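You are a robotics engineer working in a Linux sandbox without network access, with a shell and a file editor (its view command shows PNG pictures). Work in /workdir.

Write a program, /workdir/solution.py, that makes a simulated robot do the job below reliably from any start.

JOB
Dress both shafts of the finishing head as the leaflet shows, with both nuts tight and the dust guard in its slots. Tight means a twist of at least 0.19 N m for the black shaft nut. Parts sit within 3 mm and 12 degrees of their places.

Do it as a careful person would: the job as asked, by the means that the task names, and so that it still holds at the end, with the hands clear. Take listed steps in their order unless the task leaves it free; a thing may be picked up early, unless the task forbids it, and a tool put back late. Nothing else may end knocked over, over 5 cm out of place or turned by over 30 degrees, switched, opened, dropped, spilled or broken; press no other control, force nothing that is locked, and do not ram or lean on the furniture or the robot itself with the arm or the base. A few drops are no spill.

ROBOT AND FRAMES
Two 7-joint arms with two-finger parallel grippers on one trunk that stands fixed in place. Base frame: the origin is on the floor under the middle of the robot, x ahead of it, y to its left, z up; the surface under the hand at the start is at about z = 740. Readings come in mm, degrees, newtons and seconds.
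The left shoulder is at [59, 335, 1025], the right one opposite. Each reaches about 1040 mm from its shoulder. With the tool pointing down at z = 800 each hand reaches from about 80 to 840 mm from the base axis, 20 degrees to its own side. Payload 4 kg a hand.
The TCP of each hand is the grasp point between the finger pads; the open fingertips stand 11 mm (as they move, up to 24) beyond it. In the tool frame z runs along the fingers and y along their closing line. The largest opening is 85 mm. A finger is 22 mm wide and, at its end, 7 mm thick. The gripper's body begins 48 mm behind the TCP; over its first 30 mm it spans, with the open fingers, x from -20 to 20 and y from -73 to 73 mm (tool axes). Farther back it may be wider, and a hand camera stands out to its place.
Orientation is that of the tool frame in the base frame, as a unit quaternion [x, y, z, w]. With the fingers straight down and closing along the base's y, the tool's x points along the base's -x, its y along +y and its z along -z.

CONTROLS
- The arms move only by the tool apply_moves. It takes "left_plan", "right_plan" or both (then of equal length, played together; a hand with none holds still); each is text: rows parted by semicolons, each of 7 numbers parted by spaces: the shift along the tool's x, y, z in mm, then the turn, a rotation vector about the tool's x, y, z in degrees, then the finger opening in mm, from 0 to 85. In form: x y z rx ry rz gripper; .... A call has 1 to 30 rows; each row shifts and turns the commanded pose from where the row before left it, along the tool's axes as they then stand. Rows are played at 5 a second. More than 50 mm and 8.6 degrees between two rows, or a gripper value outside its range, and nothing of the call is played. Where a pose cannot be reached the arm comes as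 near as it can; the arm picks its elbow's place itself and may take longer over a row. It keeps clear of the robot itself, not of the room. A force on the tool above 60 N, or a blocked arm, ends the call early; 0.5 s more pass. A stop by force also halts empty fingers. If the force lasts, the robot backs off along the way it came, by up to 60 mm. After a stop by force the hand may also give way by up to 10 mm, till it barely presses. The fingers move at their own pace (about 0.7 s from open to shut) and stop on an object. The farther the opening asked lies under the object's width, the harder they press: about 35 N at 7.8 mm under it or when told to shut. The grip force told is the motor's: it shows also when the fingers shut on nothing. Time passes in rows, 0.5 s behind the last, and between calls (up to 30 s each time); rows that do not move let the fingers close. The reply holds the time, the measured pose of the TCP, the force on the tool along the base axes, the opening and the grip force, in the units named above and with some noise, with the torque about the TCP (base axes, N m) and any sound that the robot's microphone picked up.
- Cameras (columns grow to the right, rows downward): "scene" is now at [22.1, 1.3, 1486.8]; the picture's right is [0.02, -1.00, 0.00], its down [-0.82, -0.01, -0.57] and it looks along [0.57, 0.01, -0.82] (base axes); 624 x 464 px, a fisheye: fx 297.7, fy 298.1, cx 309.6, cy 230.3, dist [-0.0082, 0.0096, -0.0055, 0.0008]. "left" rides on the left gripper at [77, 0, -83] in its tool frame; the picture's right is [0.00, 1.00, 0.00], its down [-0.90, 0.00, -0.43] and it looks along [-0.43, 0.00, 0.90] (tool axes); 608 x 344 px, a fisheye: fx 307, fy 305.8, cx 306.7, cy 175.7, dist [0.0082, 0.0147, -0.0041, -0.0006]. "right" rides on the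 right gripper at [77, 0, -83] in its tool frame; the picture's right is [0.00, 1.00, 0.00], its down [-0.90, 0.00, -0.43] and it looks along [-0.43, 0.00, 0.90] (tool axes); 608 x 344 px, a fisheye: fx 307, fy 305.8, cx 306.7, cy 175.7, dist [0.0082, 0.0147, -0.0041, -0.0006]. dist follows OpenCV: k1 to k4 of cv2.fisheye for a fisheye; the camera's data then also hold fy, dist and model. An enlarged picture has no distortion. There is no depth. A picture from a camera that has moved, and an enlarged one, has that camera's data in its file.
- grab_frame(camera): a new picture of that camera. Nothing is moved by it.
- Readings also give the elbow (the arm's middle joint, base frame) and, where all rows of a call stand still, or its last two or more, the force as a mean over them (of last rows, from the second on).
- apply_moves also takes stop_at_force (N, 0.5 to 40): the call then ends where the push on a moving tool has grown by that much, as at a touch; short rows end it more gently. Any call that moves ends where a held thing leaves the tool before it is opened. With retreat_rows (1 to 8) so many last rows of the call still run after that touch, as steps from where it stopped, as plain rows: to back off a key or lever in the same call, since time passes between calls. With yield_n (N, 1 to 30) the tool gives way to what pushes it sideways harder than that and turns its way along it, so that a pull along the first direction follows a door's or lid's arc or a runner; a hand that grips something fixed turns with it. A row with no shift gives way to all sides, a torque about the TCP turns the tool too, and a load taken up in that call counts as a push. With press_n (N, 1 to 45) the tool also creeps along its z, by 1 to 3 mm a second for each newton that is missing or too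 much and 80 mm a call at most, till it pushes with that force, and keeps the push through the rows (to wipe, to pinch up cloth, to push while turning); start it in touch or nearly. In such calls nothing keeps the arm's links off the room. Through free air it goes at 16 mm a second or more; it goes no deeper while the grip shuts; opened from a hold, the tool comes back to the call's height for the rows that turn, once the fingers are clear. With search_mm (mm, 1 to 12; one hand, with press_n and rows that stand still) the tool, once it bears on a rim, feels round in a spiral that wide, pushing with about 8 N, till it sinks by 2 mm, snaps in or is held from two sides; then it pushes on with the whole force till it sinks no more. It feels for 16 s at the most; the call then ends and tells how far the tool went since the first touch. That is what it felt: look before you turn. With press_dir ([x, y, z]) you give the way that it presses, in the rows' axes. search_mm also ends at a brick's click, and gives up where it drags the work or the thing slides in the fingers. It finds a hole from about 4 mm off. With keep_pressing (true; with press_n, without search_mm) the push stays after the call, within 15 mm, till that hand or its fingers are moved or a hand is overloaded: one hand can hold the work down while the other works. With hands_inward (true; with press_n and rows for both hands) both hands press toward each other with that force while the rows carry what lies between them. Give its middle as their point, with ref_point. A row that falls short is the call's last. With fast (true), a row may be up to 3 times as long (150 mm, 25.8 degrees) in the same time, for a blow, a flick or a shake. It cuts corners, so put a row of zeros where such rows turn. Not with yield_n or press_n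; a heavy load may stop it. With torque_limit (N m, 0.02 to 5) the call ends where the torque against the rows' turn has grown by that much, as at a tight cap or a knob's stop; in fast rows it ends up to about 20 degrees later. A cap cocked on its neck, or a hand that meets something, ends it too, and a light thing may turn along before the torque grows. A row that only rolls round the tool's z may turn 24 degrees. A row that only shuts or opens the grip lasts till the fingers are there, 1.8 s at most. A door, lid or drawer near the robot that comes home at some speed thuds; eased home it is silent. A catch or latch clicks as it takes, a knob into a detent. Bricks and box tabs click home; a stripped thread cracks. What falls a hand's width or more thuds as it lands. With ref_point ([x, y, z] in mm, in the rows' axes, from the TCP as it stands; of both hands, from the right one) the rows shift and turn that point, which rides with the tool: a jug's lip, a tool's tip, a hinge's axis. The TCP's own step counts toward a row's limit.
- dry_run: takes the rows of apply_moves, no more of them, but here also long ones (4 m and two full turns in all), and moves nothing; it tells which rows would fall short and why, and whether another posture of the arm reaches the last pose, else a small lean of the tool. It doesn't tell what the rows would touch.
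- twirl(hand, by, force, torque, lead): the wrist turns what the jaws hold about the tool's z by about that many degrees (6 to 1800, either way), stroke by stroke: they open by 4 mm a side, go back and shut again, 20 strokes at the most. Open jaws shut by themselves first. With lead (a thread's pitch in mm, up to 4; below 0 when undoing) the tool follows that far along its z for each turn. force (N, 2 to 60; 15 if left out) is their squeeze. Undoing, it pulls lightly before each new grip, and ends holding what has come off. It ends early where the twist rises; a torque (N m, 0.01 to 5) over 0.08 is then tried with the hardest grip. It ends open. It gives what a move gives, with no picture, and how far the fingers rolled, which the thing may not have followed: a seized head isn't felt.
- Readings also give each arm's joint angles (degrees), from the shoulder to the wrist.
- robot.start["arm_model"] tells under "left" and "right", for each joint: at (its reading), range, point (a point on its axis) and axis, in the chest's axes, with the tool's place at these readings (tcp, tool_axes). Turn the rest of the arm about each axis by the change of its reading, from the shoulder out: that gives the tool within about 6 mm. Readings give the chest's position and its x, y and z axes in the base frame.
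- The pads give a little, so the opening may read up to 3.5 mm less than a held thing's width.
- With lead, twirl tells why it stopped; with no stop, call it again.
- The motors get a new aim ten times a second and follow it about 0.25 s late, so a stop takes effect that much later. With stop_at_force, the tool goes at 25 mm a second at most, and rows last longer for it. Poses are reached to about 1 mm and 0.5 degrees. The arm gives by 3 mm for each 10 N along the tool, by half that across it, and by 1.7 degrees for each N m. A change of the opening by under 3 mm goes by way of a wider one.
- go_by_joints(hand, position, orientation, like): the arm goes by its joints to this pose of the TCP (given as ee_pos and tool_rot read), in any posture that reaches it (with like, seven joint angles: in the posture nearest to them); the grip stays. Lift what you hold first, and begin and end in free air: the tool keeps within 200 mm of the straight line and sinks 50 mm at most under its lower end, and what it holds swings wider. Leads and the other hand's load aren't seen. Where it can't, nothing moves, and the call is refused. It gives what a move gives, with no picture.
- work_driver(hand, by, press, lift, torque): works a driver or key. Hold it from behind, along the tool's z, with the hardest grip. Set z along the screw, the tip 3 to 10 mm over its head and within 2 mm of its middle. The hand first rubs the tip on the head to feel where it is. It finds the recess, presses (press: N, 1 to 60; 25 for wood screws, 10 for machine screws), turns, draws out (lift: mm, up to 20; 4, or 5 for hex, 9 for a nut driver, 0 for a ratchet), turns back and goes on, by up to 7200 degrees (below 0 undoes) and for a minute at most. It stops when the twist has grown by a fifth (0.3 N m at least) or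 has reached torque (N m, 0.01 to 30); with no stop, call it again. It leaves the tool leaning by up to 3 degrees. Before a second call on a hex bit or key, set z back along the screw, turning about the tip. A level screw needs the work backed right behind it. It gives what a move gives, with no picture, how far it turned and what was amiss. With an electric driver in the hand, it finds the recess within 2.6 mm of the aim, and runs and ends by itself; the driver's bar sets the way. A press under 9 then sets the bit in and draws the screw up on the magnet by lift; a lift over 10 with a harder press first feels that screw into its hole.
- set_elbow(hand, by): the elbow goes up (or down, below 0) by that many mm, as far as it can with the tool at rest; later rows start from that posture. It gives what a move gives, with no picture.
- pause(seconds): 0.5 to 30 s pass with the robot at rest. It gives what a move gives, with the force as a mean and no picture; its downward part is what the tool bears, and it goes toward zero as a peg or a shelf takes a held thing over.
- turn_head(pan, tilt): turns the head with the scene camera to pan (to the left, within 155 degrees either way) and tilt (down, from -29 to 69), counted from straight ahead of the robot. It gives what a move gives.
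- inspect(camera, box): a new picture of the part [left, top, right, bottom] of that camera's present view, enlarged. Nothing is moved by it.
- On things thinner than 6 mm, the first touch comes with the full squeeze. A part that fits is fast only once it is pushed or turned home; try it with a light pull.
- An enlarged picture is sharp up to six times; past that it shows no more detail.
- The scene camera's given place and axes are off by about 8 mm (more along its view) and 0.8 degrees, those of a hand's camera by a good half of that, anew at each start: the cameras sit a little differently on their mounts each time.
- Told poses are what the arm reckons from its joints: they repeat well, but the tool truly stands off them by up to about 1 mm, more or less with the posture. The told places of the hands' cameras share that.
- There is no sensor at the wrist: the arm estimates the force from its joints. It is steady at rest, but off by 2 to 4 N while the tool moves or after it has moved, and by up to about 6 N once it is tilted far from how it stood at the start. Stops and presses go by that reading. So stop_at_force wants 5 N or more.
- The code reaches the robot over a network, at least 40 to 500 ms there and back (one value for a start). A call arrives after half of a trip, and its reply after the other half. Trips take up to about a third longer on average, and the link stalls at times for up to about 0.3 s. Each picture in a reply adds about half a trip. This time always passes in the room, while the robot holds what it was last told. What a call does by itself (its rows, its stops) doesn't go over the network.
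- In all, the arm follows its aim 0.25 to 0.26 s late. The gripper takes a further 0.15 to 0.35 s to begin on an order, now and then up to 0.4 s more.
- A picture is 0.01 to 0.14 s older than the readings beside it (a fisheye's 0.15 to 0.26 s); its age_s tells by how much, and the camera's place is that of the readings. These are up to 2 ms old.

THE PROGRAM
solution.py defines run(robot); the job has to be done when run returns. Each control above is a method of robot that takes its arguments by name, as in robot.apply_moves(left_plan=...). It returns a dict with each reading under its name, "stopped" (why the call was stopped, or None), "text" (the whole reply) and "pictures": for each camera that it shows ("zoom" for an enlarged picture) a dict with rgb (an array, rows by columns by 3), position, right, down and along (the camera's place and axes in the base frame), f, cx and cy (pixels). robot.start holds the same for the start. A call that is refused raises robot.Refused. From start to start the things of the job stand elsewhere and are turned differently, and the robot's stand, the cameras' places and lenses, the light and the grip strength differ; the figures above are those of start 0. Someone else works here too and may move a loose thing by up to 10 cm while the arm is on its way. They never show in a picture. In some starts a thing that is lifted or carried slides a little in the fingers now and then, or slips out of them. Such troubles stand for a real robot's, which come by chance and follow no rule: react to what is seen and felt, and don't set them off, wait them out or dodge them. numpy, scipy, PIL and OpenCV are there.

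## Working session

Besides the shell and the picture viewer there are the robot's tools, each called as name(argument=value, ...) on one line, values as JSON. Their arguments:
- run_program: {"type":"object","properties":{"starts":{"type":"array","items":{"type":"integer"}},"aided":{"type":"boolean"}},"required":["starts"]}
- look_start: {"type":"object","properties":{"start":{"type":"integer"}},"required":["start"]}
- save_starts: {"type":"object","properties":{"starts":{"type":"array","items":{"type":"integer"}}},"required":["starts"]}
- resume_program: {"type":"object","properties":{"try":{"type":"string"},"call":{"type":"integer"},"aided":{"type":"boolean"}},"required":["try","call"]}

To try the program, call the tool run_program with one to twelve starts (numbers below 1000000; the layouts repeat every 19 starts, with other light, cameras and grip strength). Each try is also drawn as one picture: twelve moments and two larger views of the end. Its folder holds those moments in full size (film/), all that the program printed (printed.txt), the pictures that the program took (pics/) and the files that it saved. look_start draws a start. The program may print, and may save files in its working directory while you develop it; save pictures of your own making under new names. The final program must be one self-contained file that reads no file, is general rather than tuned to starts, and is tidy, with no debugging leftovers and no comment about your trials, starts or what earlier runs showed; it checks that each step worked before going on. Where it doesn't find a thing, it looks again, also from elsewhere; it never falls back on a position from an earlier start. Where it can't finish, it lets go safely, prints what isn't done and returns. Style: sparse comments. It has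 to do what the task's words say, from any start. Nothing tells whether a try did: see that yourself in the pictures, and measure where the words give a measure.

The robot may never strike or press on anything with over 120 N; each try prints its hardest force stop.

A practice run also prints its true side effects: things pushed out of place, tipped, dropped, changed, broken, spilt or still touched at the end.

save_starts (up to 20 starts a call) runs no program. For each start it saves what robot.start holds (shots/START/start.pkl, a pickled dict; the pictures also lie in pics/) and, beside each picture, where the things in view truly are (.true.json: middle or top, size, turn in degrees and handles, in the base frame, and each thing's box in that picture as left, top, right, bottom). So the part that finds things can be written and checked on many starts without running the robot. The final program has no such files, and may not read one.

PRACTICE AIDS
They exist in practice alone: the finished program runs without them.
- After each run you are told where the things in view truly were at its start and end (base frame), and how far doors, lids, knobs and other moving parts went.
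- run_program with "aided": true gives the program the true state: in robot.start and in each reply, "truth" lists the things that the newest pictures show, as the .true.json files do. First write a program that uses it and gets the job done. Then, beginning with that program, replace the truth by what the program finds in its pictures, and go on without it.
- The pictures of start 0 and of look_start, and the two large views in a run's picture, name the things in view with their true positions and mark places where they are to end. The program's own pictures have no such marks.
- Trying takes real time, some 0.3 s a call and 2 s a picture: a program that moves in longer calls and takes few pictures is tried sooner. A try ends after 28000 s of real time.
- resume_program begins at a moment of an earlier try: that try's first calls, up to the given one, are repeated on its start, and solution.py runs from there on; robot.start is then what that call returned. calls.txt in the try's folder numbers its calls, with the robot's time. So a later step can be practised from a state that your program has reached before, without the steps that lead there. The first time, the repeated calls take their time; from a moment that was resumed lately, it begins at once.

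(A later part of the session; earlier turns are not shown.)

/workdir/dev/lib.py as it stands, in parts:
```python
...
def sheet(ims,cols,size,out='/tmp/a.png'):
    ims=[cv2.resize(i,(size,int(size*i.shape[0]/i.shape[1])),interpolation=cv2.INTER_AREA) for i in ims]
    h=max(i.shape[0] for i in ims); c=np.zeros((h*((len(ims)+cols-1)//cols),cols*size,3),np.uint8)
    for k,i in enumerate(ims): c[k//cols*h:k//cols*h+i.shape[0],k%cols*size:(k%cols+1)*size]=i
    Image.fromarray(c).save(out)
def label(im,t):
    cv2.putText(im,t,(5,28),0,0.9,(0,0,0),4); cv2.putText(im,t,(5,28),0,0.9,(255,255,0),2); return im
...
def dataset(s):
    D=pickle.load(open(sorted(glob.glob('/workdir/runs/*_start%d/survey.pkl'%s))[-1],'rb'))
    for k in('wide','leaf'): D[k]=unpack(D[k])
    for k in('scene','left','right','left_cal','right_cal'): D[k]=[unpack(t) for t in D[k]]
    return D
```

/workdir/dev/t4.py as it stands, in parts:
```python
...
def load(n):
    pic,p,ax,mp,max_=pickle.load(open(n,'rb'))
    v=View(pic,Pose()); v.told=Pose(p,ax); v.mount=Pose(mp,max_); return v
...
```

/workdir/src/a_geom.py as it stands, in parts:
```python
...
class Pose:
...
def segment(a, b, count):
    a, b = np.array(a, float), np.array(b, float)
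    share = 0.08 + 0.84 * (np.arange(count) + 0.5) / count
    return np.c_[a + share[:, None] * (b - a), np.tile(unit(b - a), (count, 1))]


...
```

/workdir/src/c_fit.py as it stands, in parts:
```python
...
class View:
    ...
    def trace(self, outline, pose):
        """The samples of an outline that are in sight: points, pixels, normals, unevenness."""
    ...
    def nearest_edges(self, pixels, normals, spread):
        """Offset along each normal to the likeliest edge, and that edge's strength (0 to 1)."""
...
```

View /tmp/a.png

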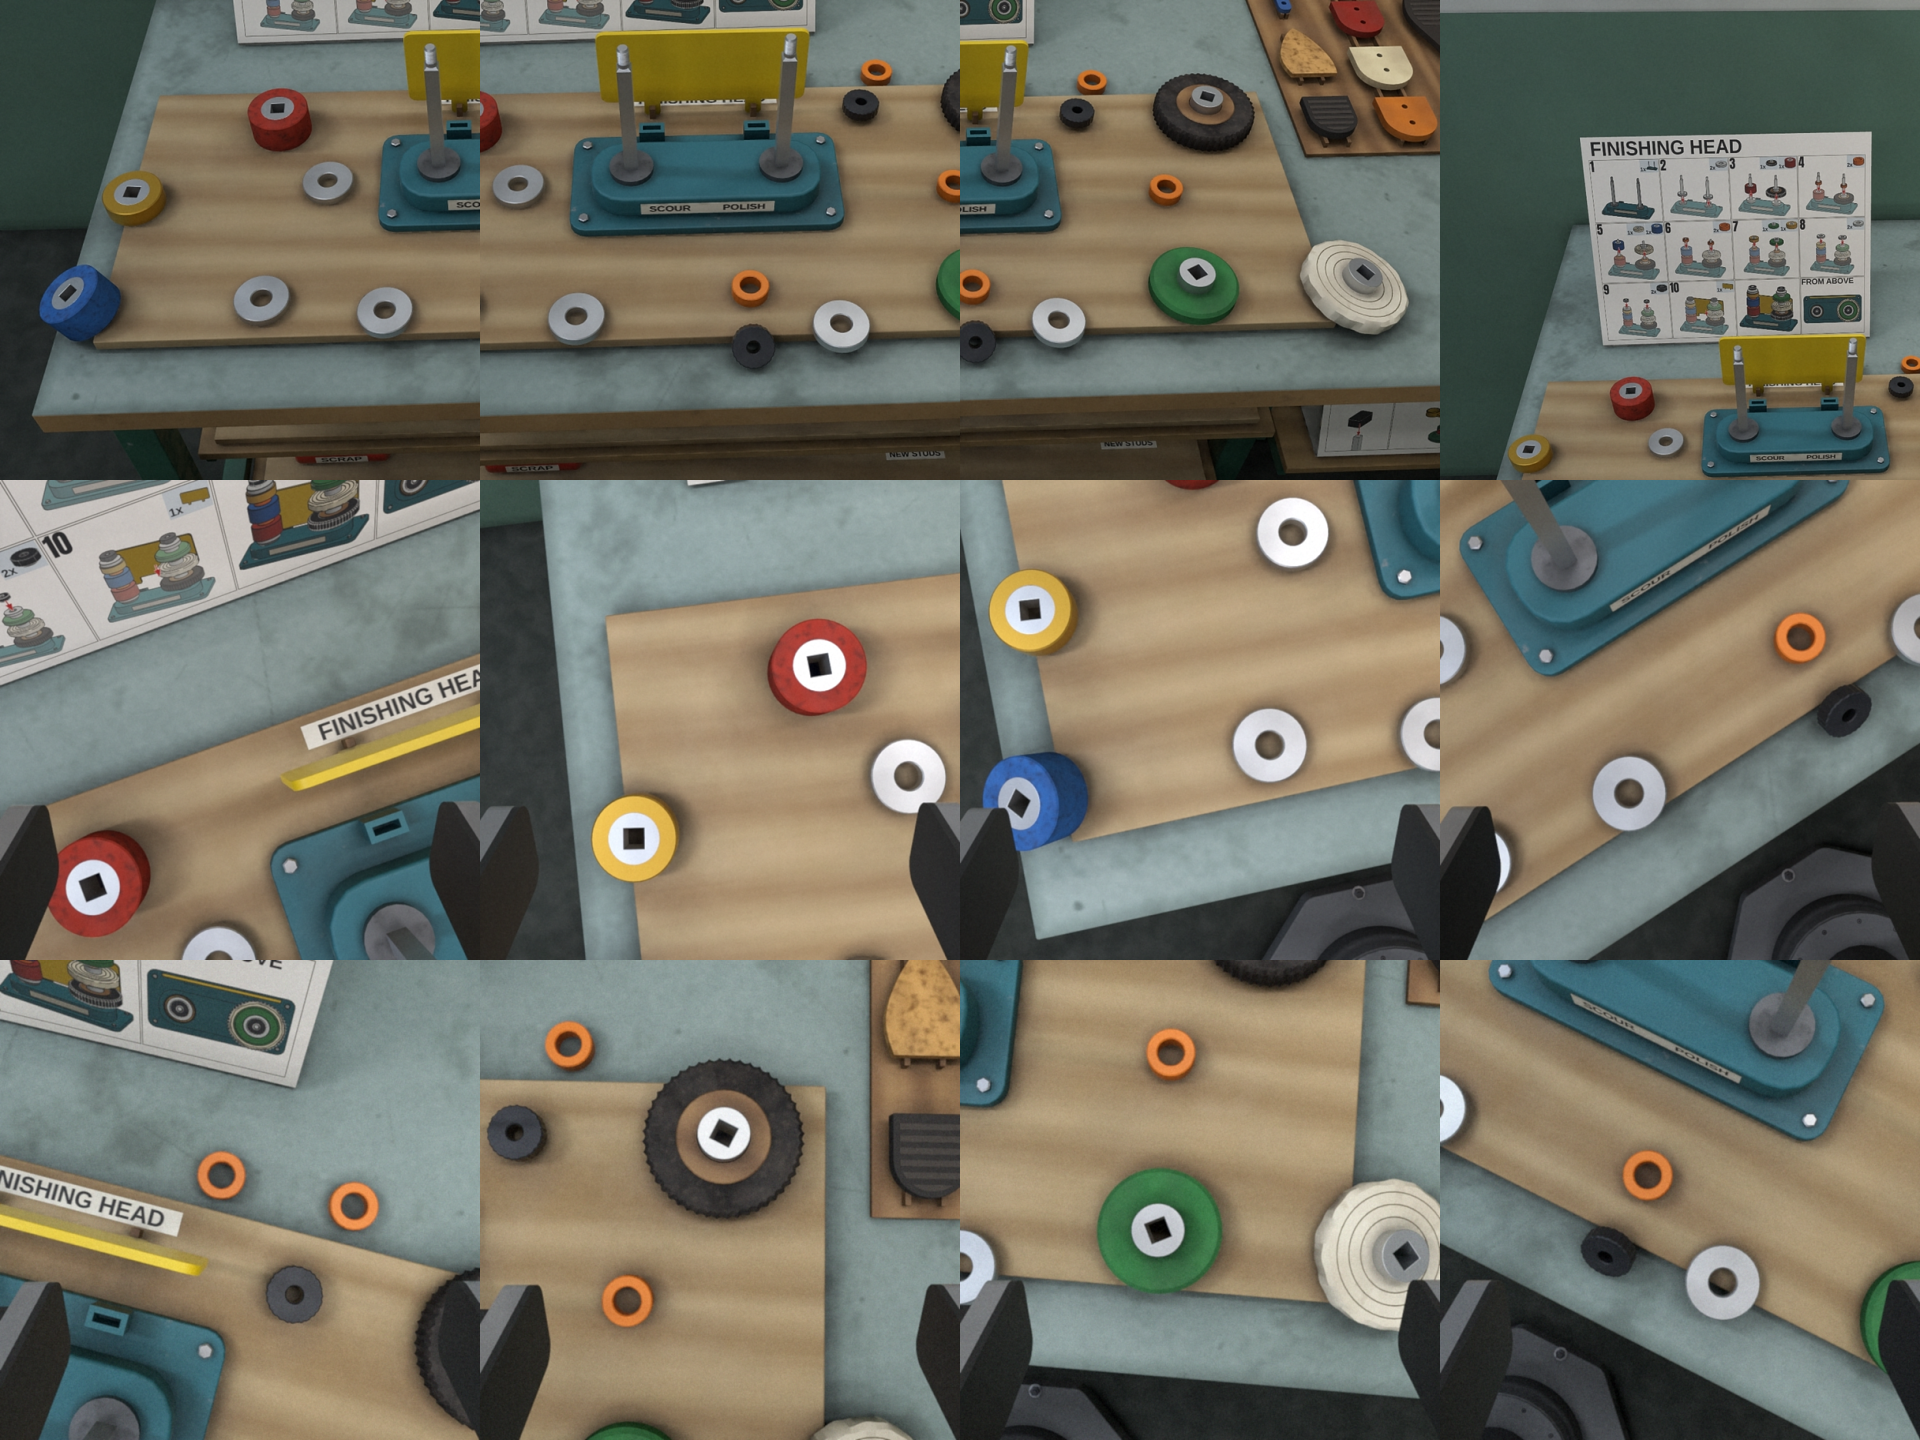

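run_program(starts=[0,1,2,3,6,7,8,9,10], aided=true)

```text
start 0: the program ran to its end; ended at 98 s after 60 calls; force stops 0; side effects: none; picture: runs/015_start0/film.png
truly, at the start (base frame, mm): steel flange middle [439.0, -102.0, 753.0], turned 57.0 degrees; red scouring drum middle [713.0, 184.0, 770.0], turned -106.0 degrees; orange spacer middle [697.0, -270.0, 760.0], turned -62.0 degrees; blue scouring drum middle [466.0, 289.0, 768.0], turned 10.0 degrees; orange spacer middle [593.0, -412.0, 760.0], turned 53.0 degrees; brass edge burnisher middle [602.0, 230.0, 763.0], turned -55.0 degrees; steel flange middle [437.0, 126.0, 752.0], turned 154.0 degrees; steel flange middle [596.0, 105.0, 758.0], turned -107.0 degrees; black bristle wheel middle [484.0, -451.0, 768.0], turned -146.0 degrees; orange spacer middle [691.0, -345.0, 760.0], turned 61.0 degrees; white cloth mop middle [814.0, -195.0, 755.0], turned 96.0 degrees; orange spacer middle [769.0, -398.0, 755.0], turned -95.0 degrees; green felt wheel middle [486.0, -288.0, 768.0], turned 73.0 degrees; steel flange middle [709.0, 102.0, 758.0], turned 31.0 degrees; yellow dust guard middle [722.0, -80.0, 806.0], turned -90.0 degrees; black shaft nut middle [522.0, 76.0, 762.0], turned -93.0 degrees
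truly, at the end (base frame, mm): steel flange middle [439.0, -102.0, 753.0], turned 57.0 degrees; red scouring drum middle [713.0, 184.0, 770.0], turned -106.0 degrees; orange spacer middle [697.0, -270.0, 760.0], turned -62.0 degrees; blue scouring drum middle [466.0, 289.0, 768.0], turned 10.0 degrees; orange spacer middle [593.0, -412.0, 760.0], turned 53.0 degrees; brass edge burnisher middle [602.0, 230.0, 763.0], turned -55.0 degrees; steel flange middle [437.0, 126.0, 752.0], turned 154.0 degrees; steel flange middle [596.0, 105.0, 758.0], turned -107.0 degrees; black bristle wheel middle [484.0, -451.0, 768.0], turned -146.0 degrees; orange spacer middle [691.0, -345.0, 760.0], turned 61.0 degrees; white cloth mop middle [814.0, -195.0, 755.0], turned 96.0 degrees; orange spacer middle [769.0, -398.0, 755.0], turned -95.0 degrees; green felt wheel middle [486.0, -288.0, 768.0], turned 73.0 degrees; steel flange middle [709.0, 102.0, 758.0], turned 31.0 degrees; yellow dust guard middle [722.0, -80.0, 806.0], turned -90.0 degrees; black shaft nut middle [522.0, 76.0, 762.0], turned -93.0 degrees
left -90 [ 0.1  -0.3   0.   -0.24 -0.13  0.06] [-55.3  -6.8  -3.2 117.6  -8.3  50.4  21.2] [26.9, 291.8, 1442.9]
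right 90 [-0.4  -0.7   0.5   0.1  -0.06  0.17] [-85.   -7.1 -29.  116.8 -13.5  51.3  27.6] [49.0, -276.0, 1442.1]
skip 2
skip 3
skip 4
left [-2.13 -3.14  4.23] -0.0 [ 3.32 -1.15  5.66] [ 0.45 -0.15 -0.26] [0.87, 0.88]
[-139.8   24.3 -112.6  116.2   29.5   55.7  -18.7] [-76.8, 428.1, 1411.2]
right [ 0.12  0.42 -0.18] 0.09 [ 1.83 -3.41 -4.62] [ 0.04 -0.17  0.35] [0.86, 0.88, 0.73, 0.87, 0.86]
[-86.4  -7.3 -29.9 117.1 -14.1  51.   28.3] [49.9, -274.0, 1441.9]

start 1: the program ran to its end; ended at 89 s after 68 calls; force stops 0; side effects: none; picture: runs/015_start1/film.png
truly, at the start (base frame, mm): steel flange middle [485.0, 118.0, 758.0], turned 169.0 degrees; red scouring drum middle [717.0, 295.0, 770.0], turned 11.0 degrees; orange spacer middle [634.0, -360.0, 746.0], turned 2.0 degrees; blue scouring drum middle [439.0, 362.0, 765.0], turned 41.0 degrees; orange spacer middle [639.0, -146.0, 760.0], turned -52.0 degrees; brass edge burnisher middle [606.0, 301.0, 763.0], turned -106.0 degrees; steel flange middle [482.0, 217.0, 758.0], turned -107.0 degrees; steel flange middle [605.0, 204.0, 758.0], turned 136.0 degrees; black bristle wheel middle [767.0, -271.0, 768.0], turned -126.0 degrees; orange spacer middle [518.0, 48.0, 760.0], turned 163.0 degrees; white cloth mop middle [500.0, -367.0, 764.0], turned -24.0 degrees; orange spacer middle [807.0, -91.0, 746.0], turned 167.0 degrees; green felt wheel middle [506.0, -185.0, 768.0], turned 37.0 degrees; steel flange middle [706.0, 189.0, 758.0], turned 81.0 degrees; yellow dust guard middle [722.0, 20.0, 806.0], turned -90.0 degrees; black shaft nut middle [415.0, 47.0, 748.0], turned -76.0 degrees
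truly, at the end (base frame, mm): steel flange middle [485.0, 118.0, 758.0], turned 169.0 degrees; red scouring drum middle [717.0, 295.0, 770.0], turned 11.0 degrees; orange spacer middle [634.0, -360.0, 746.0], turned 2.0 degrees; blue scouring drum middle [439.0, 362.0, 765.0], turned 41.0 degrees; orange spacer middle [639.0, -146.0, 760.0], turned -52.0 degrees; brass edge burnisher middle [606.0, 301.0, 763.0], turned -106.0 degrees; steel flange middle [482.0, 217.0, 758.0], turned -107.0 degrees; steel flange middle [605.0, 204.0, 758.0], turned 136.0 degrees; black bristle wheel middle [767.0, -271.0, 768.0], turned -126.0 degrees; orange spacer middle [518.0, 48.0, 760.0], turned 163.0 degrees; white cloth mop middle [500.0, -367.0, 764.0], turned -24.0 degrees; orange spacer middle [807.0, -91.0, 746.0], turned 167.0 degrees; green felt wheel middle [506.0, -185.0, 768.0], turned 37.0 degrees; steel flange middle [706.0, 189.0, 758.0], turned 81.0 degrees; yellow dust guard middle [722.0, 20.0, 806.0], turned -90.0 degrees; black shaft nut middle [415.0, 47.0, 748.0], turned -76.0 degrees
left 90 [ 0.1   0.3  -0.2   0.23  0.02 -0.08] [ 19.4 -17.2  54.9 119.1  17.3  51.5  -6.6] [-50.0, 377.0, 1427.9]
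right 90 [ 0.7   0.3   0.1  -0.14  0.37  0.21] [-29.1  -7.7  18.9 118.   -2.4  50.   14.8] [10.0, -307.9, 1442.0]
left [ 0.05 -0.35 -0.74] 0.08 [ 1.27 -3.14  5.46] [-0.3  -0.53 -0.43] [0.83, 0.88, 0.88, 0.81, 0.84]
[  1.1 -11.9  43.7 118.8   6.7  50.    4.8] [-22.0, 339.0, 1437.1]
right [ 0.2  -0.27 -1.28] 0.36 [ 0.92 -0.26  4.8 ] [ 0.   -0.44 -0.04] [0.78, 0.89, 0.4, 0.72, 0.24]
[-18.1  -8.7  29.3 118.4  -0.7  49.9  13.6] [-0.0, -317.1, 1441.1]

start 2: the program ran to its end; ended at 96 s after 69 calls; force stops 0; side effects: none; picture: runs/015_start2/film.png
truly, at the start (base frame, mm): steel flange middle [423.0, 64.0, 744.0], turned -41.0 degrees; red scouring drum middle [686.0, 303.0, 770.0], turned 103.0 degrees; orange spacer middle [515.0, -92.0, 760.0], turned 93.0 degrees; blue scouring drum middle [426.0, 251.0, 756.0], turned -13.0 degrees; orange spacer middle [632.0, -418.0, 746.0], turned -13.0 degrees; brass edge burnisher middle [603.0, 305.0, 763.0], turned 75.0 degrees; steel flange middle [508.0, 108.0, 758.0], turned -73.0 degrees; steel flange middle [524.0, 199.0, 758.0], turned -24.0 degrees; black bristle wheel middle [769.0, -320.0, 767.0], turned 76.0 degrees; orange spacer middle [589.0, -232.0, 760.0], turned 162.0 degrees; white cloth mop middle [510.0, -359.0, 769.0], turned -57.0 degrees; orange spacer middle [737.0, -195.0, 760.0], turned -70.0 degrees; green felt wheel middle [463.0, -197.0, 768.0], turned 176.0 degrees; steel flange middle [516.0, 10.0, 758.0], turned -135.0 degrees; yellow dust guard middle [722.0, -30.0, 806.0], turned -90.0 degrees; black shaft nut middle [442.0, -108.0, 752.0], turned -99.0 degrees
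truly, at the end (base frame, mm): steel flange middle [423.0, 64.0, 744.0], turned -41.0 degrees; red scouring drum middle [686.0, 303.0, 770.0], turned 103.0 degrees; orange spacer middle [515.0, -92.0, 760.0], turned 93.0 degrees; blue scouring drum middle [426.0, 251.0, 756.0], turned -13.0 degrees; orange spacer middle [632.0, -418.0, 746.0], turned -13.0 degrees; brass edge burnisher middle [603.0, 305.0, 763.0], turned 75.0 degrees; steel flange middle [508.0, 108.0, 758.0], turned -73.0 degrees; steel flange middle [524.0, 199.0, 758.0], turned -24.0 degrees; black bristle wheel middle [769.0, -320.0, 767.0], turned 76.0 degrees; orange spacer middle [589.0, -232.0, 760.0], turned 162.0 degrees; white cloth mop middle [510.0, -359.0, 769.0], turned -57.0 degrees; orange spacer middle [737.0, -195.0, 760.0], turned -70.0 degrees; green felt wheel middle [463.0, -197.0, 768.0], turned 176.0 degrees; steel flange middle [516.0, 10.0, 758.0], turned -135.0 degrees; yellow dust guard middle [722.0, -30.0, 806.0], turned -90.0 degrees; black shaft nut middle [442.0, -108.0, 752.0], turned -99.0 degrees
left -90 [-0.1  -0.3  -0.1  -0.1  -0.06 -0.17] [-35.5  -7.5  13.9 118.   -4.3  50.   16.9] [13.9, 303.9, 1442.1]
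right 90 [-0.3   0.3   0.4   0.06  0.05 -0.1 ] [-90.8  -7.5 -34.1 116.7 -14.4  51.7  28.4] [53.9, -271.0, 1441.0]
left [-0.24 -0.05 -0.66] 0.05 [-4.74  1.14  4.2 ] [0.3  0.15 0.02] [0.85, 0.86, 0.88, 0.84, 0.75]
[-18.   -8.7  28.8 118.3   0.   49.9  12.1] [-0.1, 317.1, 1441.2]
right [-0.06  0.52  0.58] 0.07 [-4.54  2.35 -5.61] [-0.08  0.28  0.08] [0.82, 0.87, 0.87, 0.87, 0.8]
[-76.8  -6.8 -22.1 117.  -11.8  50.9  25.7] [41.9, -281.1, 1442.1]

start 3: the program ran to its end; ended at 95 s after 69 calls; force stops 0; side effects: none; picture: runs/015_start3/film.png
truly, at the start (base frame, mm): steel flange middle [339.0, 34.0, 753.0], turned 121.0 degrees; red scouring drum middle [527.0, 301.0, 770.0], turned 55.0 degrees; orange spacer middle [417.0, 151.0, 760.0], turned 71.0 degrees; blue scouring drum middle [336.0, 296.0, 764.0], turned -49.0 degrees; orange spacer middle [512.0, -295.0, 760.0], turned 21.0 degrees; brass edge burnisher middle [509.0, 206.0, 763.0], turned -97.0 degrees; steel flange middle [339.0, 111.0, 753.0], turned -156.0 degrees; steel flange middle [503.0, 138.0, 758.0], turned -178.0 degrees; black bristle wheel middle [606.0, -326.0, 770.0], turned 1.0 degrees; orange spacer middle [460.0, -384.0, 760.0], turned 109.0 degrees; white cloth mop middle [350.0, -379.0, 768.0], turned -10.0 degrees; orange spacer middle [517.0, -418.0, 746.0], turned 110.0 degrees; green felt wheel middle [419.0, -249.0, 768.0], turned 136.0 degrees; steel flange middle [427.0, 256.0, 758.0], turned -121.0 degrees; yellow dust guard middle [622.0, -30.0, 806.0], turned -90.0 degrees; black shaft nut middle [332.0, 209.0, 748.0], turned 49.0 degrees
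truly, at the end (base frame, mm): steel flange middle [339.0, 34.0, 753.0], turned 121.0 degrees; red scouring drum middle [527.0, 301.0, 770.0], turned 55.0 degrees; orange spacer middle [417.0, 151.0, 760.0], turned 71.0 degrees; blue scouring drum middle [336.0, 296.0, 764.0], turned -49.0 degrees; orange spacer middle [512.0, -295.0, 760.0], turned 21.0 degrees; brass edge burnisher middle [509.0, 206.0, 763.0], turned -97.0 degrees; steel flange middle [339.0, 111.0, 753.0], turned -156.0 degrees; steel flange middle [503.0, 138.0, 758.0], turned -178.0 degrees; black bristle wheel middle [606.0, -326.0, 770.0], turned 1.0 degrees; orange spacer middle [460.0, -384.0, 760.0], turned 109.0 degrees; white cloth mop middle [350.0, -379.0, 768.0], turned -10.0 degrees; orange spacer middle [517.0, -418.0, 746.0], turned 110.0 degrees; green felt wheel middle [419.0, -249.0, 768.0], turned 136.0 degrees; steel flange middle [427.0, 256.0, 758.0], turned -121.0 degrees; yellow dust guard middle [622.0, -30.0, 806.0], turned -90.0 degrees; black shaft nut middle [332.0, 209.0, 748.0], turned 49.0 degrees
left -90 [ 0.   -0.6  -0.1   0.13  0.01 -0.24] [-36.   -7.6  13.2 118.2  -4.2  49.7  16.9] [12.8, 303.0, 1441.9]
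right 90 [-0.7   0.5   0.3  -0.1   0.22 -0.25] [-54.3  -6.9  -2.9 117.6  -7.3  50.3  19.9] [25.9, -291.9, 1442.0]
left [-0.2   0.24  0.07] 0.01 [ 5.03 -1.51 10.45] [ 0.22  0.15 -0.07] [0.84, 0.85, 0.88, 0.84, 0.76]
[-103.9   60.1 -130.3  116.4   61.8   97.4  -61.7] [-42.9, 678.1, 1238.9]
right [ 0.28  0.39 -0.11] -0.02 [ 2.96  2.42 -5.09] [ 0.19 -0.24 -0.14] [0.85, 0.88, 0.87, 0.86, 0.74]
[-76.1  -6.7 -21.4 117.  -11.6  51.   25.3] [42.1, -281.9, 1442.1]

start 6: the program ran to its end; ended at 107 s after 69 calls; force stops 0; side effects: none; picture: runs/015_start6/film.png
truly, at the start (base frame, mm): steel flange middle [421.0, 150.0, 744.0], turned -97.0 degrees; red scouring drum middle [707.0, 225.0, 770.0], turned -11.0 degrees; orange spacer middle [534.0, -322.0, 760.0], turned 135.0 degrees; blue scouring drum middle [500.0, -1.0, 770.0], turned -175.0 degrees; orange spacer middle [424.0, -391.0, 746.0], turned 92.0 degrees; brass edge burnisher middle [602.0, 180.0, 763.0], turned -55.0 degrees; steel flange middle [438.0, -176.0, 753.0], turned 28.0 degrees; steel flange middle [438.0, -89.0, 752.0], turned -40.0 degrees; black bristle wheel middle [683.0, -425.0, 770.0], turned -70.0 degrees; orange spacer middle [502.0, -389.0, 760.0], turned -135.0 degrees; white cloth mop middle [470.0, -500.0, 767.0], turned 37.0 degrees; orange spacer middle [797.0, -356.0, 746.0], turned 28.0 degrees; green felt wheel middle [450.0, -296.0, 767.0], turned 2.0 degrees; steel flange middle [709.0, 129.0, 758.0], turned 65.0 degrees; yellow dust guard middle [722.0, -130.0, 806.0], turned -90.0 degrees; black shaft nut middle [611.0, 69.0, 762.0], turned 109.0 degrees
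truly, at the end (base frame, mm): steel flange middle [421.0, 150.0, 744.0], turned -97.0 degrees; red scouring drum middle [707.0, 225.0, 770.0], turned -11.0 degrees; orange spacer middle [534.0, -322.0, 760.0], turned 135.0 degrees; blue scouring drum middle [500.0, -1.0, 770.0], turned -175.0 degrees; orange spacer middle [424.0, -391.0, 746.0], turned 92.0 degrees; brass edge burnisher middle [602.0, 180.0, 763.0], turned -55.0 degrees; steel flange middle [438.0, -176.0, 753.0], turned 28.0 degrees; steel flange middle [438.0, -89.0, 752.0], turned -40.0 degrees; black bristle wheel middle [683.0, -425.0, 770.0], turned -70.0 degrees; orange spacer middle [502.0, -389.0, 760.0], turned -135.0 degrees; white cloth mop middle [470.0, -500.0, 767.0], turned 37.0 degrees; orange spacer middle [797.0, -356.0, 746.0], turned 28.0 degrees; green felt wheel middle [450.0, -296.0, 767.0], turned 2.0 degrees; steel flange middle [709.0, 129.0, 758.0], turned 65.0 degrees; yellow dust guard middle [722.0, -130.0, 806.0], turned -90.0 degrees; black shaft nut middle [611.0, 69.0, 762.0], turned 109.0 degrees
left -90 [-0.6  -0.6   0.3   0.1  -0.02  0.01] [-29.1  -8.1  19.1 118.3  -2.4  49.7  14.6] [7.0, 306.9, 1441.9]
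right 90 [ 0.   -0.1   0.7  -0.15  0.26  0.11] [-105.    -9.   -45.4  116.5  -17.9   52.6   32.9] [70.8, -260.0, 1439.9]
left [ 0.72 -0.15  0.6 ] 0.08 [-2.47  1.98  2.85] [-0.02 -0.28 -0.25] [0.8, 0.82, 0.7, 0.72, 0.83]
[ -6.8 -10.2  37.6 118.6   3.8  49.8   7.9] [-11.0, 328.0, 1440.1]
right [0.07 0.05 0.09] 0.0 [-5.81 -4.49 -6.73] [-0.    0.26 -0.3 ] [0.82, 0.85, 0.77, 0.83, 0.87]
[-88.7  -7.4 -32.1 116.9 -14.1  51.4  28.2] [52.0, -273.0, 1441.8]

start 7: the program ran to its end; ended at 105 s after 69 calls; force stops 0; side effects: none; picture: runs/015_start7/film.png
truly, at the start (base frame, mm): steel flange middle [470.0, 74.0, 758.0], turned 77.0 degrees; red scouring drum middle [642.0, 304.0, 770.0], turned 161.0 degrees; orange spacer middle [551.0, -224.0, 760.0], turned -180.0 degrees; blue scouring drum middle [391.0, 281.0, 766.0], turned 170.0 degrees; orange spacer middle [369.0, -150.0, 746.0], turned 152.0 degrees; brass edge burnisher middle [555.0, 306.0, 763.0], turned 25.0 degrees; steel flange middle [493.0, 169.0, 758.0], turned 66.0 degrees; steel flange middle [387.0, 156.0, 752.0], turned 173.0 degrees; black bristle wheel middle [639.0, -343.0, 770.0], turned 179.0 degrees; orange spacer middle [522.0, -397.0, 756.0], turned -20.0 degrees; white cloth mop middle [418.0, -397.0, 768.0], turned -166.0 degrees; orange spacer middle [699.0, -223.0, 760.0], turned -54.0 degrees; green felt wheel middle [460.0, -210.0, 768.0], turned -55.0 degrees; steel flange middle [681.0, 156.0, 758.0], turned -10.0 degrees; yellow dust guard middle [672.0, -30.0, 806.0], turned -90.0 degrees; black shaft nut middle [584.0, 193.0, 762.0], turned -122.0 degrees
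truly, at the end (base frame, mm): steel flange middle [470.0, 74.0, 758.0], turned 77.0 degrees; red scouring drum middle [642.0, 304.0, 770.0], turned 161.0 degrees; orange spacer middle [551.0, -224.0, 760.0], turned -180.0 degrees; blue scouring drum middle [391.0, 281.0, 766.0], turned 170.0 degrees; orange spacer middle [369.0, -150.0, 746.0], turned 152.0 degrees; brass edge burnisher middle [555.0, 306.0, 763.0], turned 25.0 degrees; steel flange middle [493.0, 169.0, 758.0], turned 66.0 degrees; steel flange middle [387.0, 156.0, 752.0], turned 173.0 degrees; black bristle wheel middle [639.0, -343.0, 770.0], turned 179.0 degrees; orange spacer middle [522.0, -397.0, 756.0], turned -20.0 degrees; white cloth mop middle [418.0, -397.0, 768.0], turned -166.0 degrees; orange spacer middle [699.0, -223.0, 760.0], turned -54.0 degrees; green felt wheel middle [460.0, -210.0, 768.0], turned -55.0 degrees; steel flange middle [681.0, 156.0, 758.0], turned -10.0 degrees; yellow dust guard middle [672.0, -30.0, 806.0], turned -90.0 degrees; black shaft nut middle [584.0, 193.0, 762.0], turned -122.0 degrees
left -90 [-0.2   0.1   0.6  -0.04  0.05 -0.01] [-59.5  -6.7  -7.2 117.3  -8.6  50.6  21.7] [30.1, 290.1, 1442.9]
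right 90 [ 0.1  -0.1   0.4  -0.05 -0.15  0.13] [-70.3  -6.8 -16.4 117.3 -10.9  50.6  24.4] [37.0, -282.9, 1442.0]
left [ 0.55  0.57 -1.52] 0.18 [1.91 0.84 6.6 ] [0.2  0.05 0.03] [0.83, 0.88, 0.9, 0.84, 0.76]
[-73.7  -6.8 -19.4 117.4 -11.4  50.4  24.7] [39.9, 280.9, 1442.1]
right [ 0.34 -0.3   0.16] 0.08 [ 0.62 -0.25 -7.93] [-0.05  0.42 -0.6 ] [0.84, 0.86, 0.88, 0.81, 0.79]
[-76.1  -6.8 -21.2 117.2 -12.   50.8  25.7] [42.1, -281.0, 1441.9]

start 8: the program ran to its end; ended at 88 s after 68 calls; force stops 0; side effects: none; picture: runs/015_start8/film.png
truly, at the start (base frame, mm): steel flange middle [543.0, 212.0, 758.0], turned 95.0 degrees; red scouring drum middle [629.0, 304.0, 770.0], turned -7.0 degrees; orange spacer middle [589.0, -138.0, 760.0], turned -71.0 degrees; blue scouring drum middle [501.0, 359.0, 770.0], turned -79.0 degrees; orange spacer middle [532.0, -163.0, 760.0], turned 140.0 degrees; brass edge burnisher middle [590.0, 386.0, 761.0], turned 172.0 degrees; steel flange middle [451.0, 227.0, 757.0], turned -177.0 degrees; steel flange middle [482.0, 57.0, 758.0], turned -180.0 degrees; black bristle wheel middle [765.0, -264.0, 768.0], turned 17.0 degrees; white cloth mop middle [465.0, -311.0, 769.0], turned 61.0 degrees; orange spacer middle [622.0, -255.0, 760.0], turned 71.0 degrees; green felt wheel middle [432.0, -151.0, 763.0], turned 175.0 degrees; steel flange middle [729.0, 220.0, 758.0], turned -19.0 degrees; yellow dust guard middle [722.0, 20.0, 806.0], turned -90.0 degrees; black shaft nut middle [416.0, 140.0, 748.0], turned 23.0 degrees; black shaft nut middle [424.0, -19.0, 748.0], turned -77.0 degrees
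truly, at the end (base frame, mm): steel flange middle [543.0, 212.0, 758.0], turned 95.0 degrees; red scouring drum middle [629.0, 304.0, 770.0], turned -7.0 degrees; orange spacer middle [589.0, -138.0, 760.0], turned -71.0 degrees; blue scouring drum middle [501.0, 359.0, 770.0], turned -79.0 degrees; orange spacer middle [532.0, -163.0, 760.0], turned 140.0 degrees; brass edge burnisher middle [590.0, 386.0, 761.0], turned 172.0 degrees; steel flange middle [451.0, 227.0, 757.0], turned -177.0 degrees; steel flange middle [482.0, 57.0, 758.0], turned -180.0 degrees; black bristle wheel middle [765.0, -264.0, 768.0], turned 17.0 degrees; orange spacer middle [764.0, -61.0, 754.0], turned -102.0 degrees; white cloth mop middle [465.0, -311.0, 769.0], turned 61.0 degrees; orange spacer middle [622.0, -255.0, 760.0], turned 71.0 degrees; green felt wheel middle [432.0, -151.0, 763.0], turned 175.0 degrees; steel flange middle [729.0, 220.0, 758.0], turned -19.0 degrees; yellow dust guard middle [722.0, 20.0, 806.0], turned -90.0 degrees; black shaft nut middle [416.0, 140.0, 748.0], turned 23.0 degrees
left 90 [-0.1   0.   -0.8   0.1   0.12 -0.24] [ 17.  -16.2  53.8 119.1  15.5  51.1  -4.5] [-44.9, 370.0, 1430.0]
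right 90 [ 0.5   0.1  -1.   -0.18  0.12 -0.03] [-33.   -7.6  15.6 118.3  -3.2  49.6  15.5] [12.2, -305.1, 1442.1]
left [-0.27  0.37 -0.69] -0.02 [-3.56  1.91 10.51] [ 0.32 -0.24  0.11] [0.85, 0.87, 0.87, 0.84, 0.88]
[ -1.9 -11.3  41.6 118.8   5.5  50.    6.2] [-19.2, 333.9, 1438.0]
right [-0.5   0.03 -0.86] -0.03 [ 1.53  2.75 -2.26] [ 0.41 -0.56 -0.17] [0.75, 0.83, 0.84, 0.78, 0.81]
[-19.1  -8.6  27.8 118.4  -0.3  49.7  12.5] [2.0, -315.9, 1441.1]

start 9: the program ran to its end; ended at 97 s after 66 calls; force stops 0; side effects: none; picture: runs/015_start9/film.png
truly, at the start (base frame, mm): steel flange middle [471.0, 120.0, 758.0], turned 84.0 degrees; red scouring drum middle [626.0, 263.0, 770.0], turned 1.0 degrees; orange spacer middle [422.0, -24.0, 760.0], turned 177.0 degrees; blue scouring drum middle [332.0, 253.0, 764.0], turned -74.0 degrees; orange spacer middle [383.0, -77.0, 760.0], turned 89.0 degrees; brass edge burnisher middle [503.0, 205.0, 763.0], turned -108.0 degrees; steel flange middle [330.0, 6.0, 744.0], turned 115.0 degrees; steel flange middle [323.0, 176.0, 744.0], turned -170.0 degrees; black bristle wheel middle [683.0, -339.0, 765.0], turned -42.0 degrees; orange spacer middle [545.0, -265.0, 760.0], turned -90.0 degrees; white cloth mop middle [420.0, -422.0, 769.0], turned 68.0 degrees; orange spacer middle [700.0, -233.0, 746.0], turned 73.0 degrees; green felt wheel middle [410.0, -260.0, 768.0], turned -55.0 degrees; steel flange middle [602.0, 105.0, 758.0], turned -109.0 degrees; yellow dust guard middle [622.0, -80.0, 806.0], turned -90.0 degrees; black shaft nut middle [394.0, 125.0, 762.0], turned 147.0 degrees
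truly, at the end (base frame, mm): steel flange middle [471.0, 120.0, 758.0], turned 84.0 degrees; red scouring drum middle [626.0, 263.0, 770.0], turned 1.0 degrees; orange spacer middle [422.0, -24.0, 760.0], turned 177.0 degrees; blue scouring drum middle [332.0, 253.0, 764.0], turned -74.0 degrees; orange spacer middle [383.0, -77.0, 760.0], turned 89.0 degrees; brass edge burnisher middle [503.0, 205.0, 763.0], turned -108.0 degrees; steel flange middle [330.0, 6.0, 744.0], turned 115.0 degrees; steel flange middle [323.0, 176.0, 744.0], turned -170.0 degrees; black bristle wheel middle [683.0, -339.0, 765.0], turned -42.0 degrees; orange spacer middle [545.0, -265.0, 760.0], turned -90.0 degrees; white cloth mop middle [420.0, -422.0, 769.0], turned 68.0 degrees; orange spacer middle [700.0, -233.0, 746.0], turned 73.0 degrees; green felt wheel middle [410.0, -260.0, 768.0], turned -55.0 degrees; steel flange middle [602.0, 105.0, 758.0], turned -109.0 degrees; yellow dust guard middle [622.0, -80.0, 806.0], turned -90.0 degrees; black shaft nut middle [394.0, 125.0, 762.0], turned 147.0 degrees
left -90 [-0.4   0.    0.1   0.03  0.08  0.23] [-57.4  -6.8  -5.3 117.6  -8.2  50.3  21.1] [28.0, 289.9, 1443.0]
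right 90 [-0.2  -0.3   0.4  -0.19  0.01 -0.13] [-93.8  -7.8 -36.5 116.8 -15.1  51.5  29.3] [57.0, -269.2, 1441.0]
left [-0.08  0.01 -0.05] 0.13 [ 0.68 -0.21 -1.05] [ 0.06  0.51 -0.21] [0.85, 0.89, 0.88, 0.83, 0.88]
[-131.    32.4 -114.4  116.3   40.3   62.6  -31.4] [-96.1, 487.0, 1383.1]
skip 4
right [ 1.6  -0.19 -0.98] 0.03 [-1.46 -1.59 -4.71] [-0.04  0.08 -0.26] [0.87, 0.89, 0.84, 0.83]
[-104.7   -8.5  -45.1  116.3  -17.9   52.7   33. ] [69.9, -262.9, 1439.9]

start 10: the program ran to its end; ended at 121 s after 69 calls; force stops 0; side effects: none; picture: runs/015_start10/film.png
truly, at the start (base frame, mm): steel flange middle [506.0, 20.0, 758.0], turned -171.0 degrees; red scouring drum middle [695.0, 280.0, 770.0], turned -70.0 degrees; orange spacer middle [500.0, -115.0, 760.0], turned -90.0 degrees; blue scouring drum middle [446.0, 289.0, 768.0], turned 142.0 degrees; orange spacer middle [430.0, -336.0, 746.0], turned -82.0 degrees; brass edge burnisher middle [598.0, 310.0, 763.0], turned -97.0 degrees; steel flange middle [422.0, 140.0, 744.0], turned 110.0 degrees; steel flange middle [598.0, 200.0, 758.0], turned 84.0 degrees; black bristle wheel middle [762.0, -337.0, 769.0], turned 33.0 degrees; orange spacer middle [630.0, -202.0, 760.0], turned -176.0 degrees; white cloth mop middle [539.0, -402.0, 766.0], turned -160.0 degrees; orange spacer middle [705.0, -215.0, 760.0], turned -90.0 degrees; green felt wheel middle [510.0, -210.0, 768.0], turned -55.0 degrees; steel flange middle [710.0, 148.0, 758.0], turned -33.0 degrees; yellow dust guard middle [722.0, -30.0, 806.0], turned -90.0 degrees; black shaft nut middle [435.0, 68.0, 748.0], turned -154.0 degrees
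truly, at the end (base frame, mm): steel flange middle [506.0, 20.0, 758.0], turned -171.0 degrees; red scouring drum middle [695.0, 280.0, 770.0], turned -70.0 degrees; orange spacer middle [500.0, -115.0, 760.0], turned -90.0 degrees; blue scouring drum middle [446.0, 289.0, 768.0], turned 142.0 degrees; orange spacer middle [430.0, -336.0, 746.0], turned -82.0 degrees; brass edge burnisher middle [598.0, 310.0, 763.0], turned -97.0 degrees; steel flange middle [422.0, 140.0, 744.0], turned 110.0 degrees; steel flange middle [598.0, 200.0, 758.0], turned 84.0 degrees; black bristle wheel middle [762.0, -337.0, 769.0], turned 33.0 degrees; orange spacer middle [630.0, -202.0, 760.0], turned -176.0 degrees; white cloth mop middle [539.0, -402.0, 766.0], turned -160.0 degrees; orange spacer middle [705.0, -215.0, 760.0], turned -90.0 degrees; green felt wheel middle [510.0, -210.0, 768.0], turned -55.0 degrees; steel flange middle [710.0, 148.0, 758.0], turned -33.0 degrees; yellow dust guard middle [722.0, -30.0, 806.0], turned -90.0 degrees; black shaft nut middle [435.0, 68.0, 748.0], turned -154.0 degrees
left -90 [-0.5   0.2  -0.5   0.12 -0.01 -0.1 ] [-35.5  -7.5  13.8 118.2  -4.   49.7  16.6] [13.0, 302.9, 1442.0]
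right 90 [ 0.2   0.2   0.8  -0.05  0.22  0.12] [-52.2  -6.9  -1.1 117.5  -7.   50.4  19.9] [25.0, -292.9, 1442.9]
left [ 0.07 -2.21 -1.16] -0.28 [-1.92 -4.03  7.31] [-0.3  -0.43  0.11] [0.77, 0.84, 0.72, 0.79, 0.86]
[-17.8  -8.7  29.  118.4   0.   49.8  12.4] [-0.1, 317.2, 1441.0]
right [ 0.04  0.54 -0.34] -0.05 [-0.92 -0.4  -4.94] [-0.26 -0.67 -0.15] [0.86, 0.88, 0.86, 0.87, 0.87]
[-107.5   56.6 -127.6  116.4   60.    92.2  -58.7] [-60.0, -658.0, 1261.1]
```

```bash
cd /workdir; cat > dev/t6.py <<'E'
exec(open('/workdir/dev/lib.py').read())
def scan(vs,make,values):
    sc=[]
    for x in values:
        e=make(x); e=np.c_[e,np.zeros(len(e))]; tot=0;n=0
        for v in vs:
            pts,px,nm,_=v.trace(lambda eye:e,Pose())
            if len(px)<3: continue
            o,s=v.nearest_edges(px,nm,np.ones(len(px))); tot+=(s*np.exp(-.5*o**2)).sum(); n+=len(px)
        sc.append(tot/max(n,1))
    k=np.argmax(sc); return '%.1f(%.2f)'%(values[k],sc[k])
A=lambda a,b:np.arange(a,b,.25)
for s in (2,3,4,6,7,8,9):
    D=dataset(s); vs=D['left']+D['right']
    print(s,'board',scan(vs,lambda x:segment((x,-340,0),(x,340,0),80),A(140,156)),scan(vs,lambda x:segment((x,-340,0),(x,340,0),80),A(-168,-152)),
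      scan(vs,lambda y:segment((-150,y,0),(140,y,0),50),A(350,370)),scan(vs,lambda y:segment((-150,y,0),(140,y,0),50),A(-370,-350)),
      'table',scan(vs,lambda x:segment((x,-340,-14),(x,340,-14),80),A(-240,-195)),scan(vs,lambda y:segment((-150,y,-14),(140,y,-14),50),A(375,420)),
      'tray',scan(vs,lambda y:segment((70,y,-10),(200,y,-10),30),A(-410,-372)),scan(vs,lambda x:segment((x,-400,-10),(x,-450,-10),20),A(30,90)),
      'plate',scan(vs,lambda x:segment((x,-100,8),(x,100,8),40),A(-56,-42)),scan(vs,lambda x:segment((x,-100,8),(x,100,8),40),A(56,70)),scan(vs,lambda y:segment((-35,y,8),(50,y,8),20),A(115,130)))
ims=[]
for s in range(11):
    D=dataset(s); ims.append(label(D['leaf'].rgb.copy(),str(s)))
sheet(ims,4,480)
st=pickle.load(open('shots/3/start.pkl','rb')); print(st['arm_model']['left']['range'])
E
python3 dev/t6.py
```

```text
2 board 140.0(0.36) -160.0(0.80) 359.8(0.47) -359.2(0.78) table -219.8(0.95) 399.5(0.81) tray -393.5(0.98) 52.2(0.84) plate -51.8(0.94) 67.0(0.78) 125.0(0.64)
3 board 140.0(0.45) -160.0(0.81) 359.5(0.70) -359.5(0.77) table -220.0(0.93) 399.5(0.97) tray -392.2(0.96) 50.8(0.90) plate -52.0(0.94) 67.0(0.64) 124.8(0.67)
4 board 140.0(0.42) -160.0(0.78) 359.5(0.64) -359.5(0.81) table -220.0(0.95) 399.5(0.92) tray -392.0(0.96) 52.5(0.81) plate -49.5(0.91) 66.8(0.82) 124.8(0.55)
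6 board 140.0(0.67) -159.5(0.69) 360.0(0.73) -359.5(0.80) table -219.5(0.92) 400.0(0.97) tray -394.0(0.96) 52.5(0.76) plate -49.0(0.90) 67.2(0.80) 125.0(0.72)
7 board 140.0(0.46) -159.8(0.79) 359.5(0.55) -359.8(0.49) table -219.8(0.90) 399.5(0.92) tray -392.8(0.94) 52.2(0.81) plate -51.8(0.89) 67.0(0.74) 127.2(0.52)
8 board 140.0(0.36) -160.0(0.75) 359.5(0.53) -359.5(0.84) table -220.0(0.88) 399.5(0.88) tray -392.0(0.93) 50.8(0.79) plate -49.5(0.93) 66.8(0.80) 127.2(0.57)
9 board 140.0(0.46) -159.8(0.83) 359.8(0.75) -360.5(0.65) table -219.8(0.84) 399.8(0.91) tray -395.0(0.97) 51.8(0.75) plate -49.2(0.92) 67.0(0.72) 124.8(0.60)
[[-175.0, 175.0], [-126.0, 126.0], [-175.0, 175.0], [2.0, 145.0], [-175.0, 175.0], [-117.0, 117.0], [-175.0, 175.0]]
```

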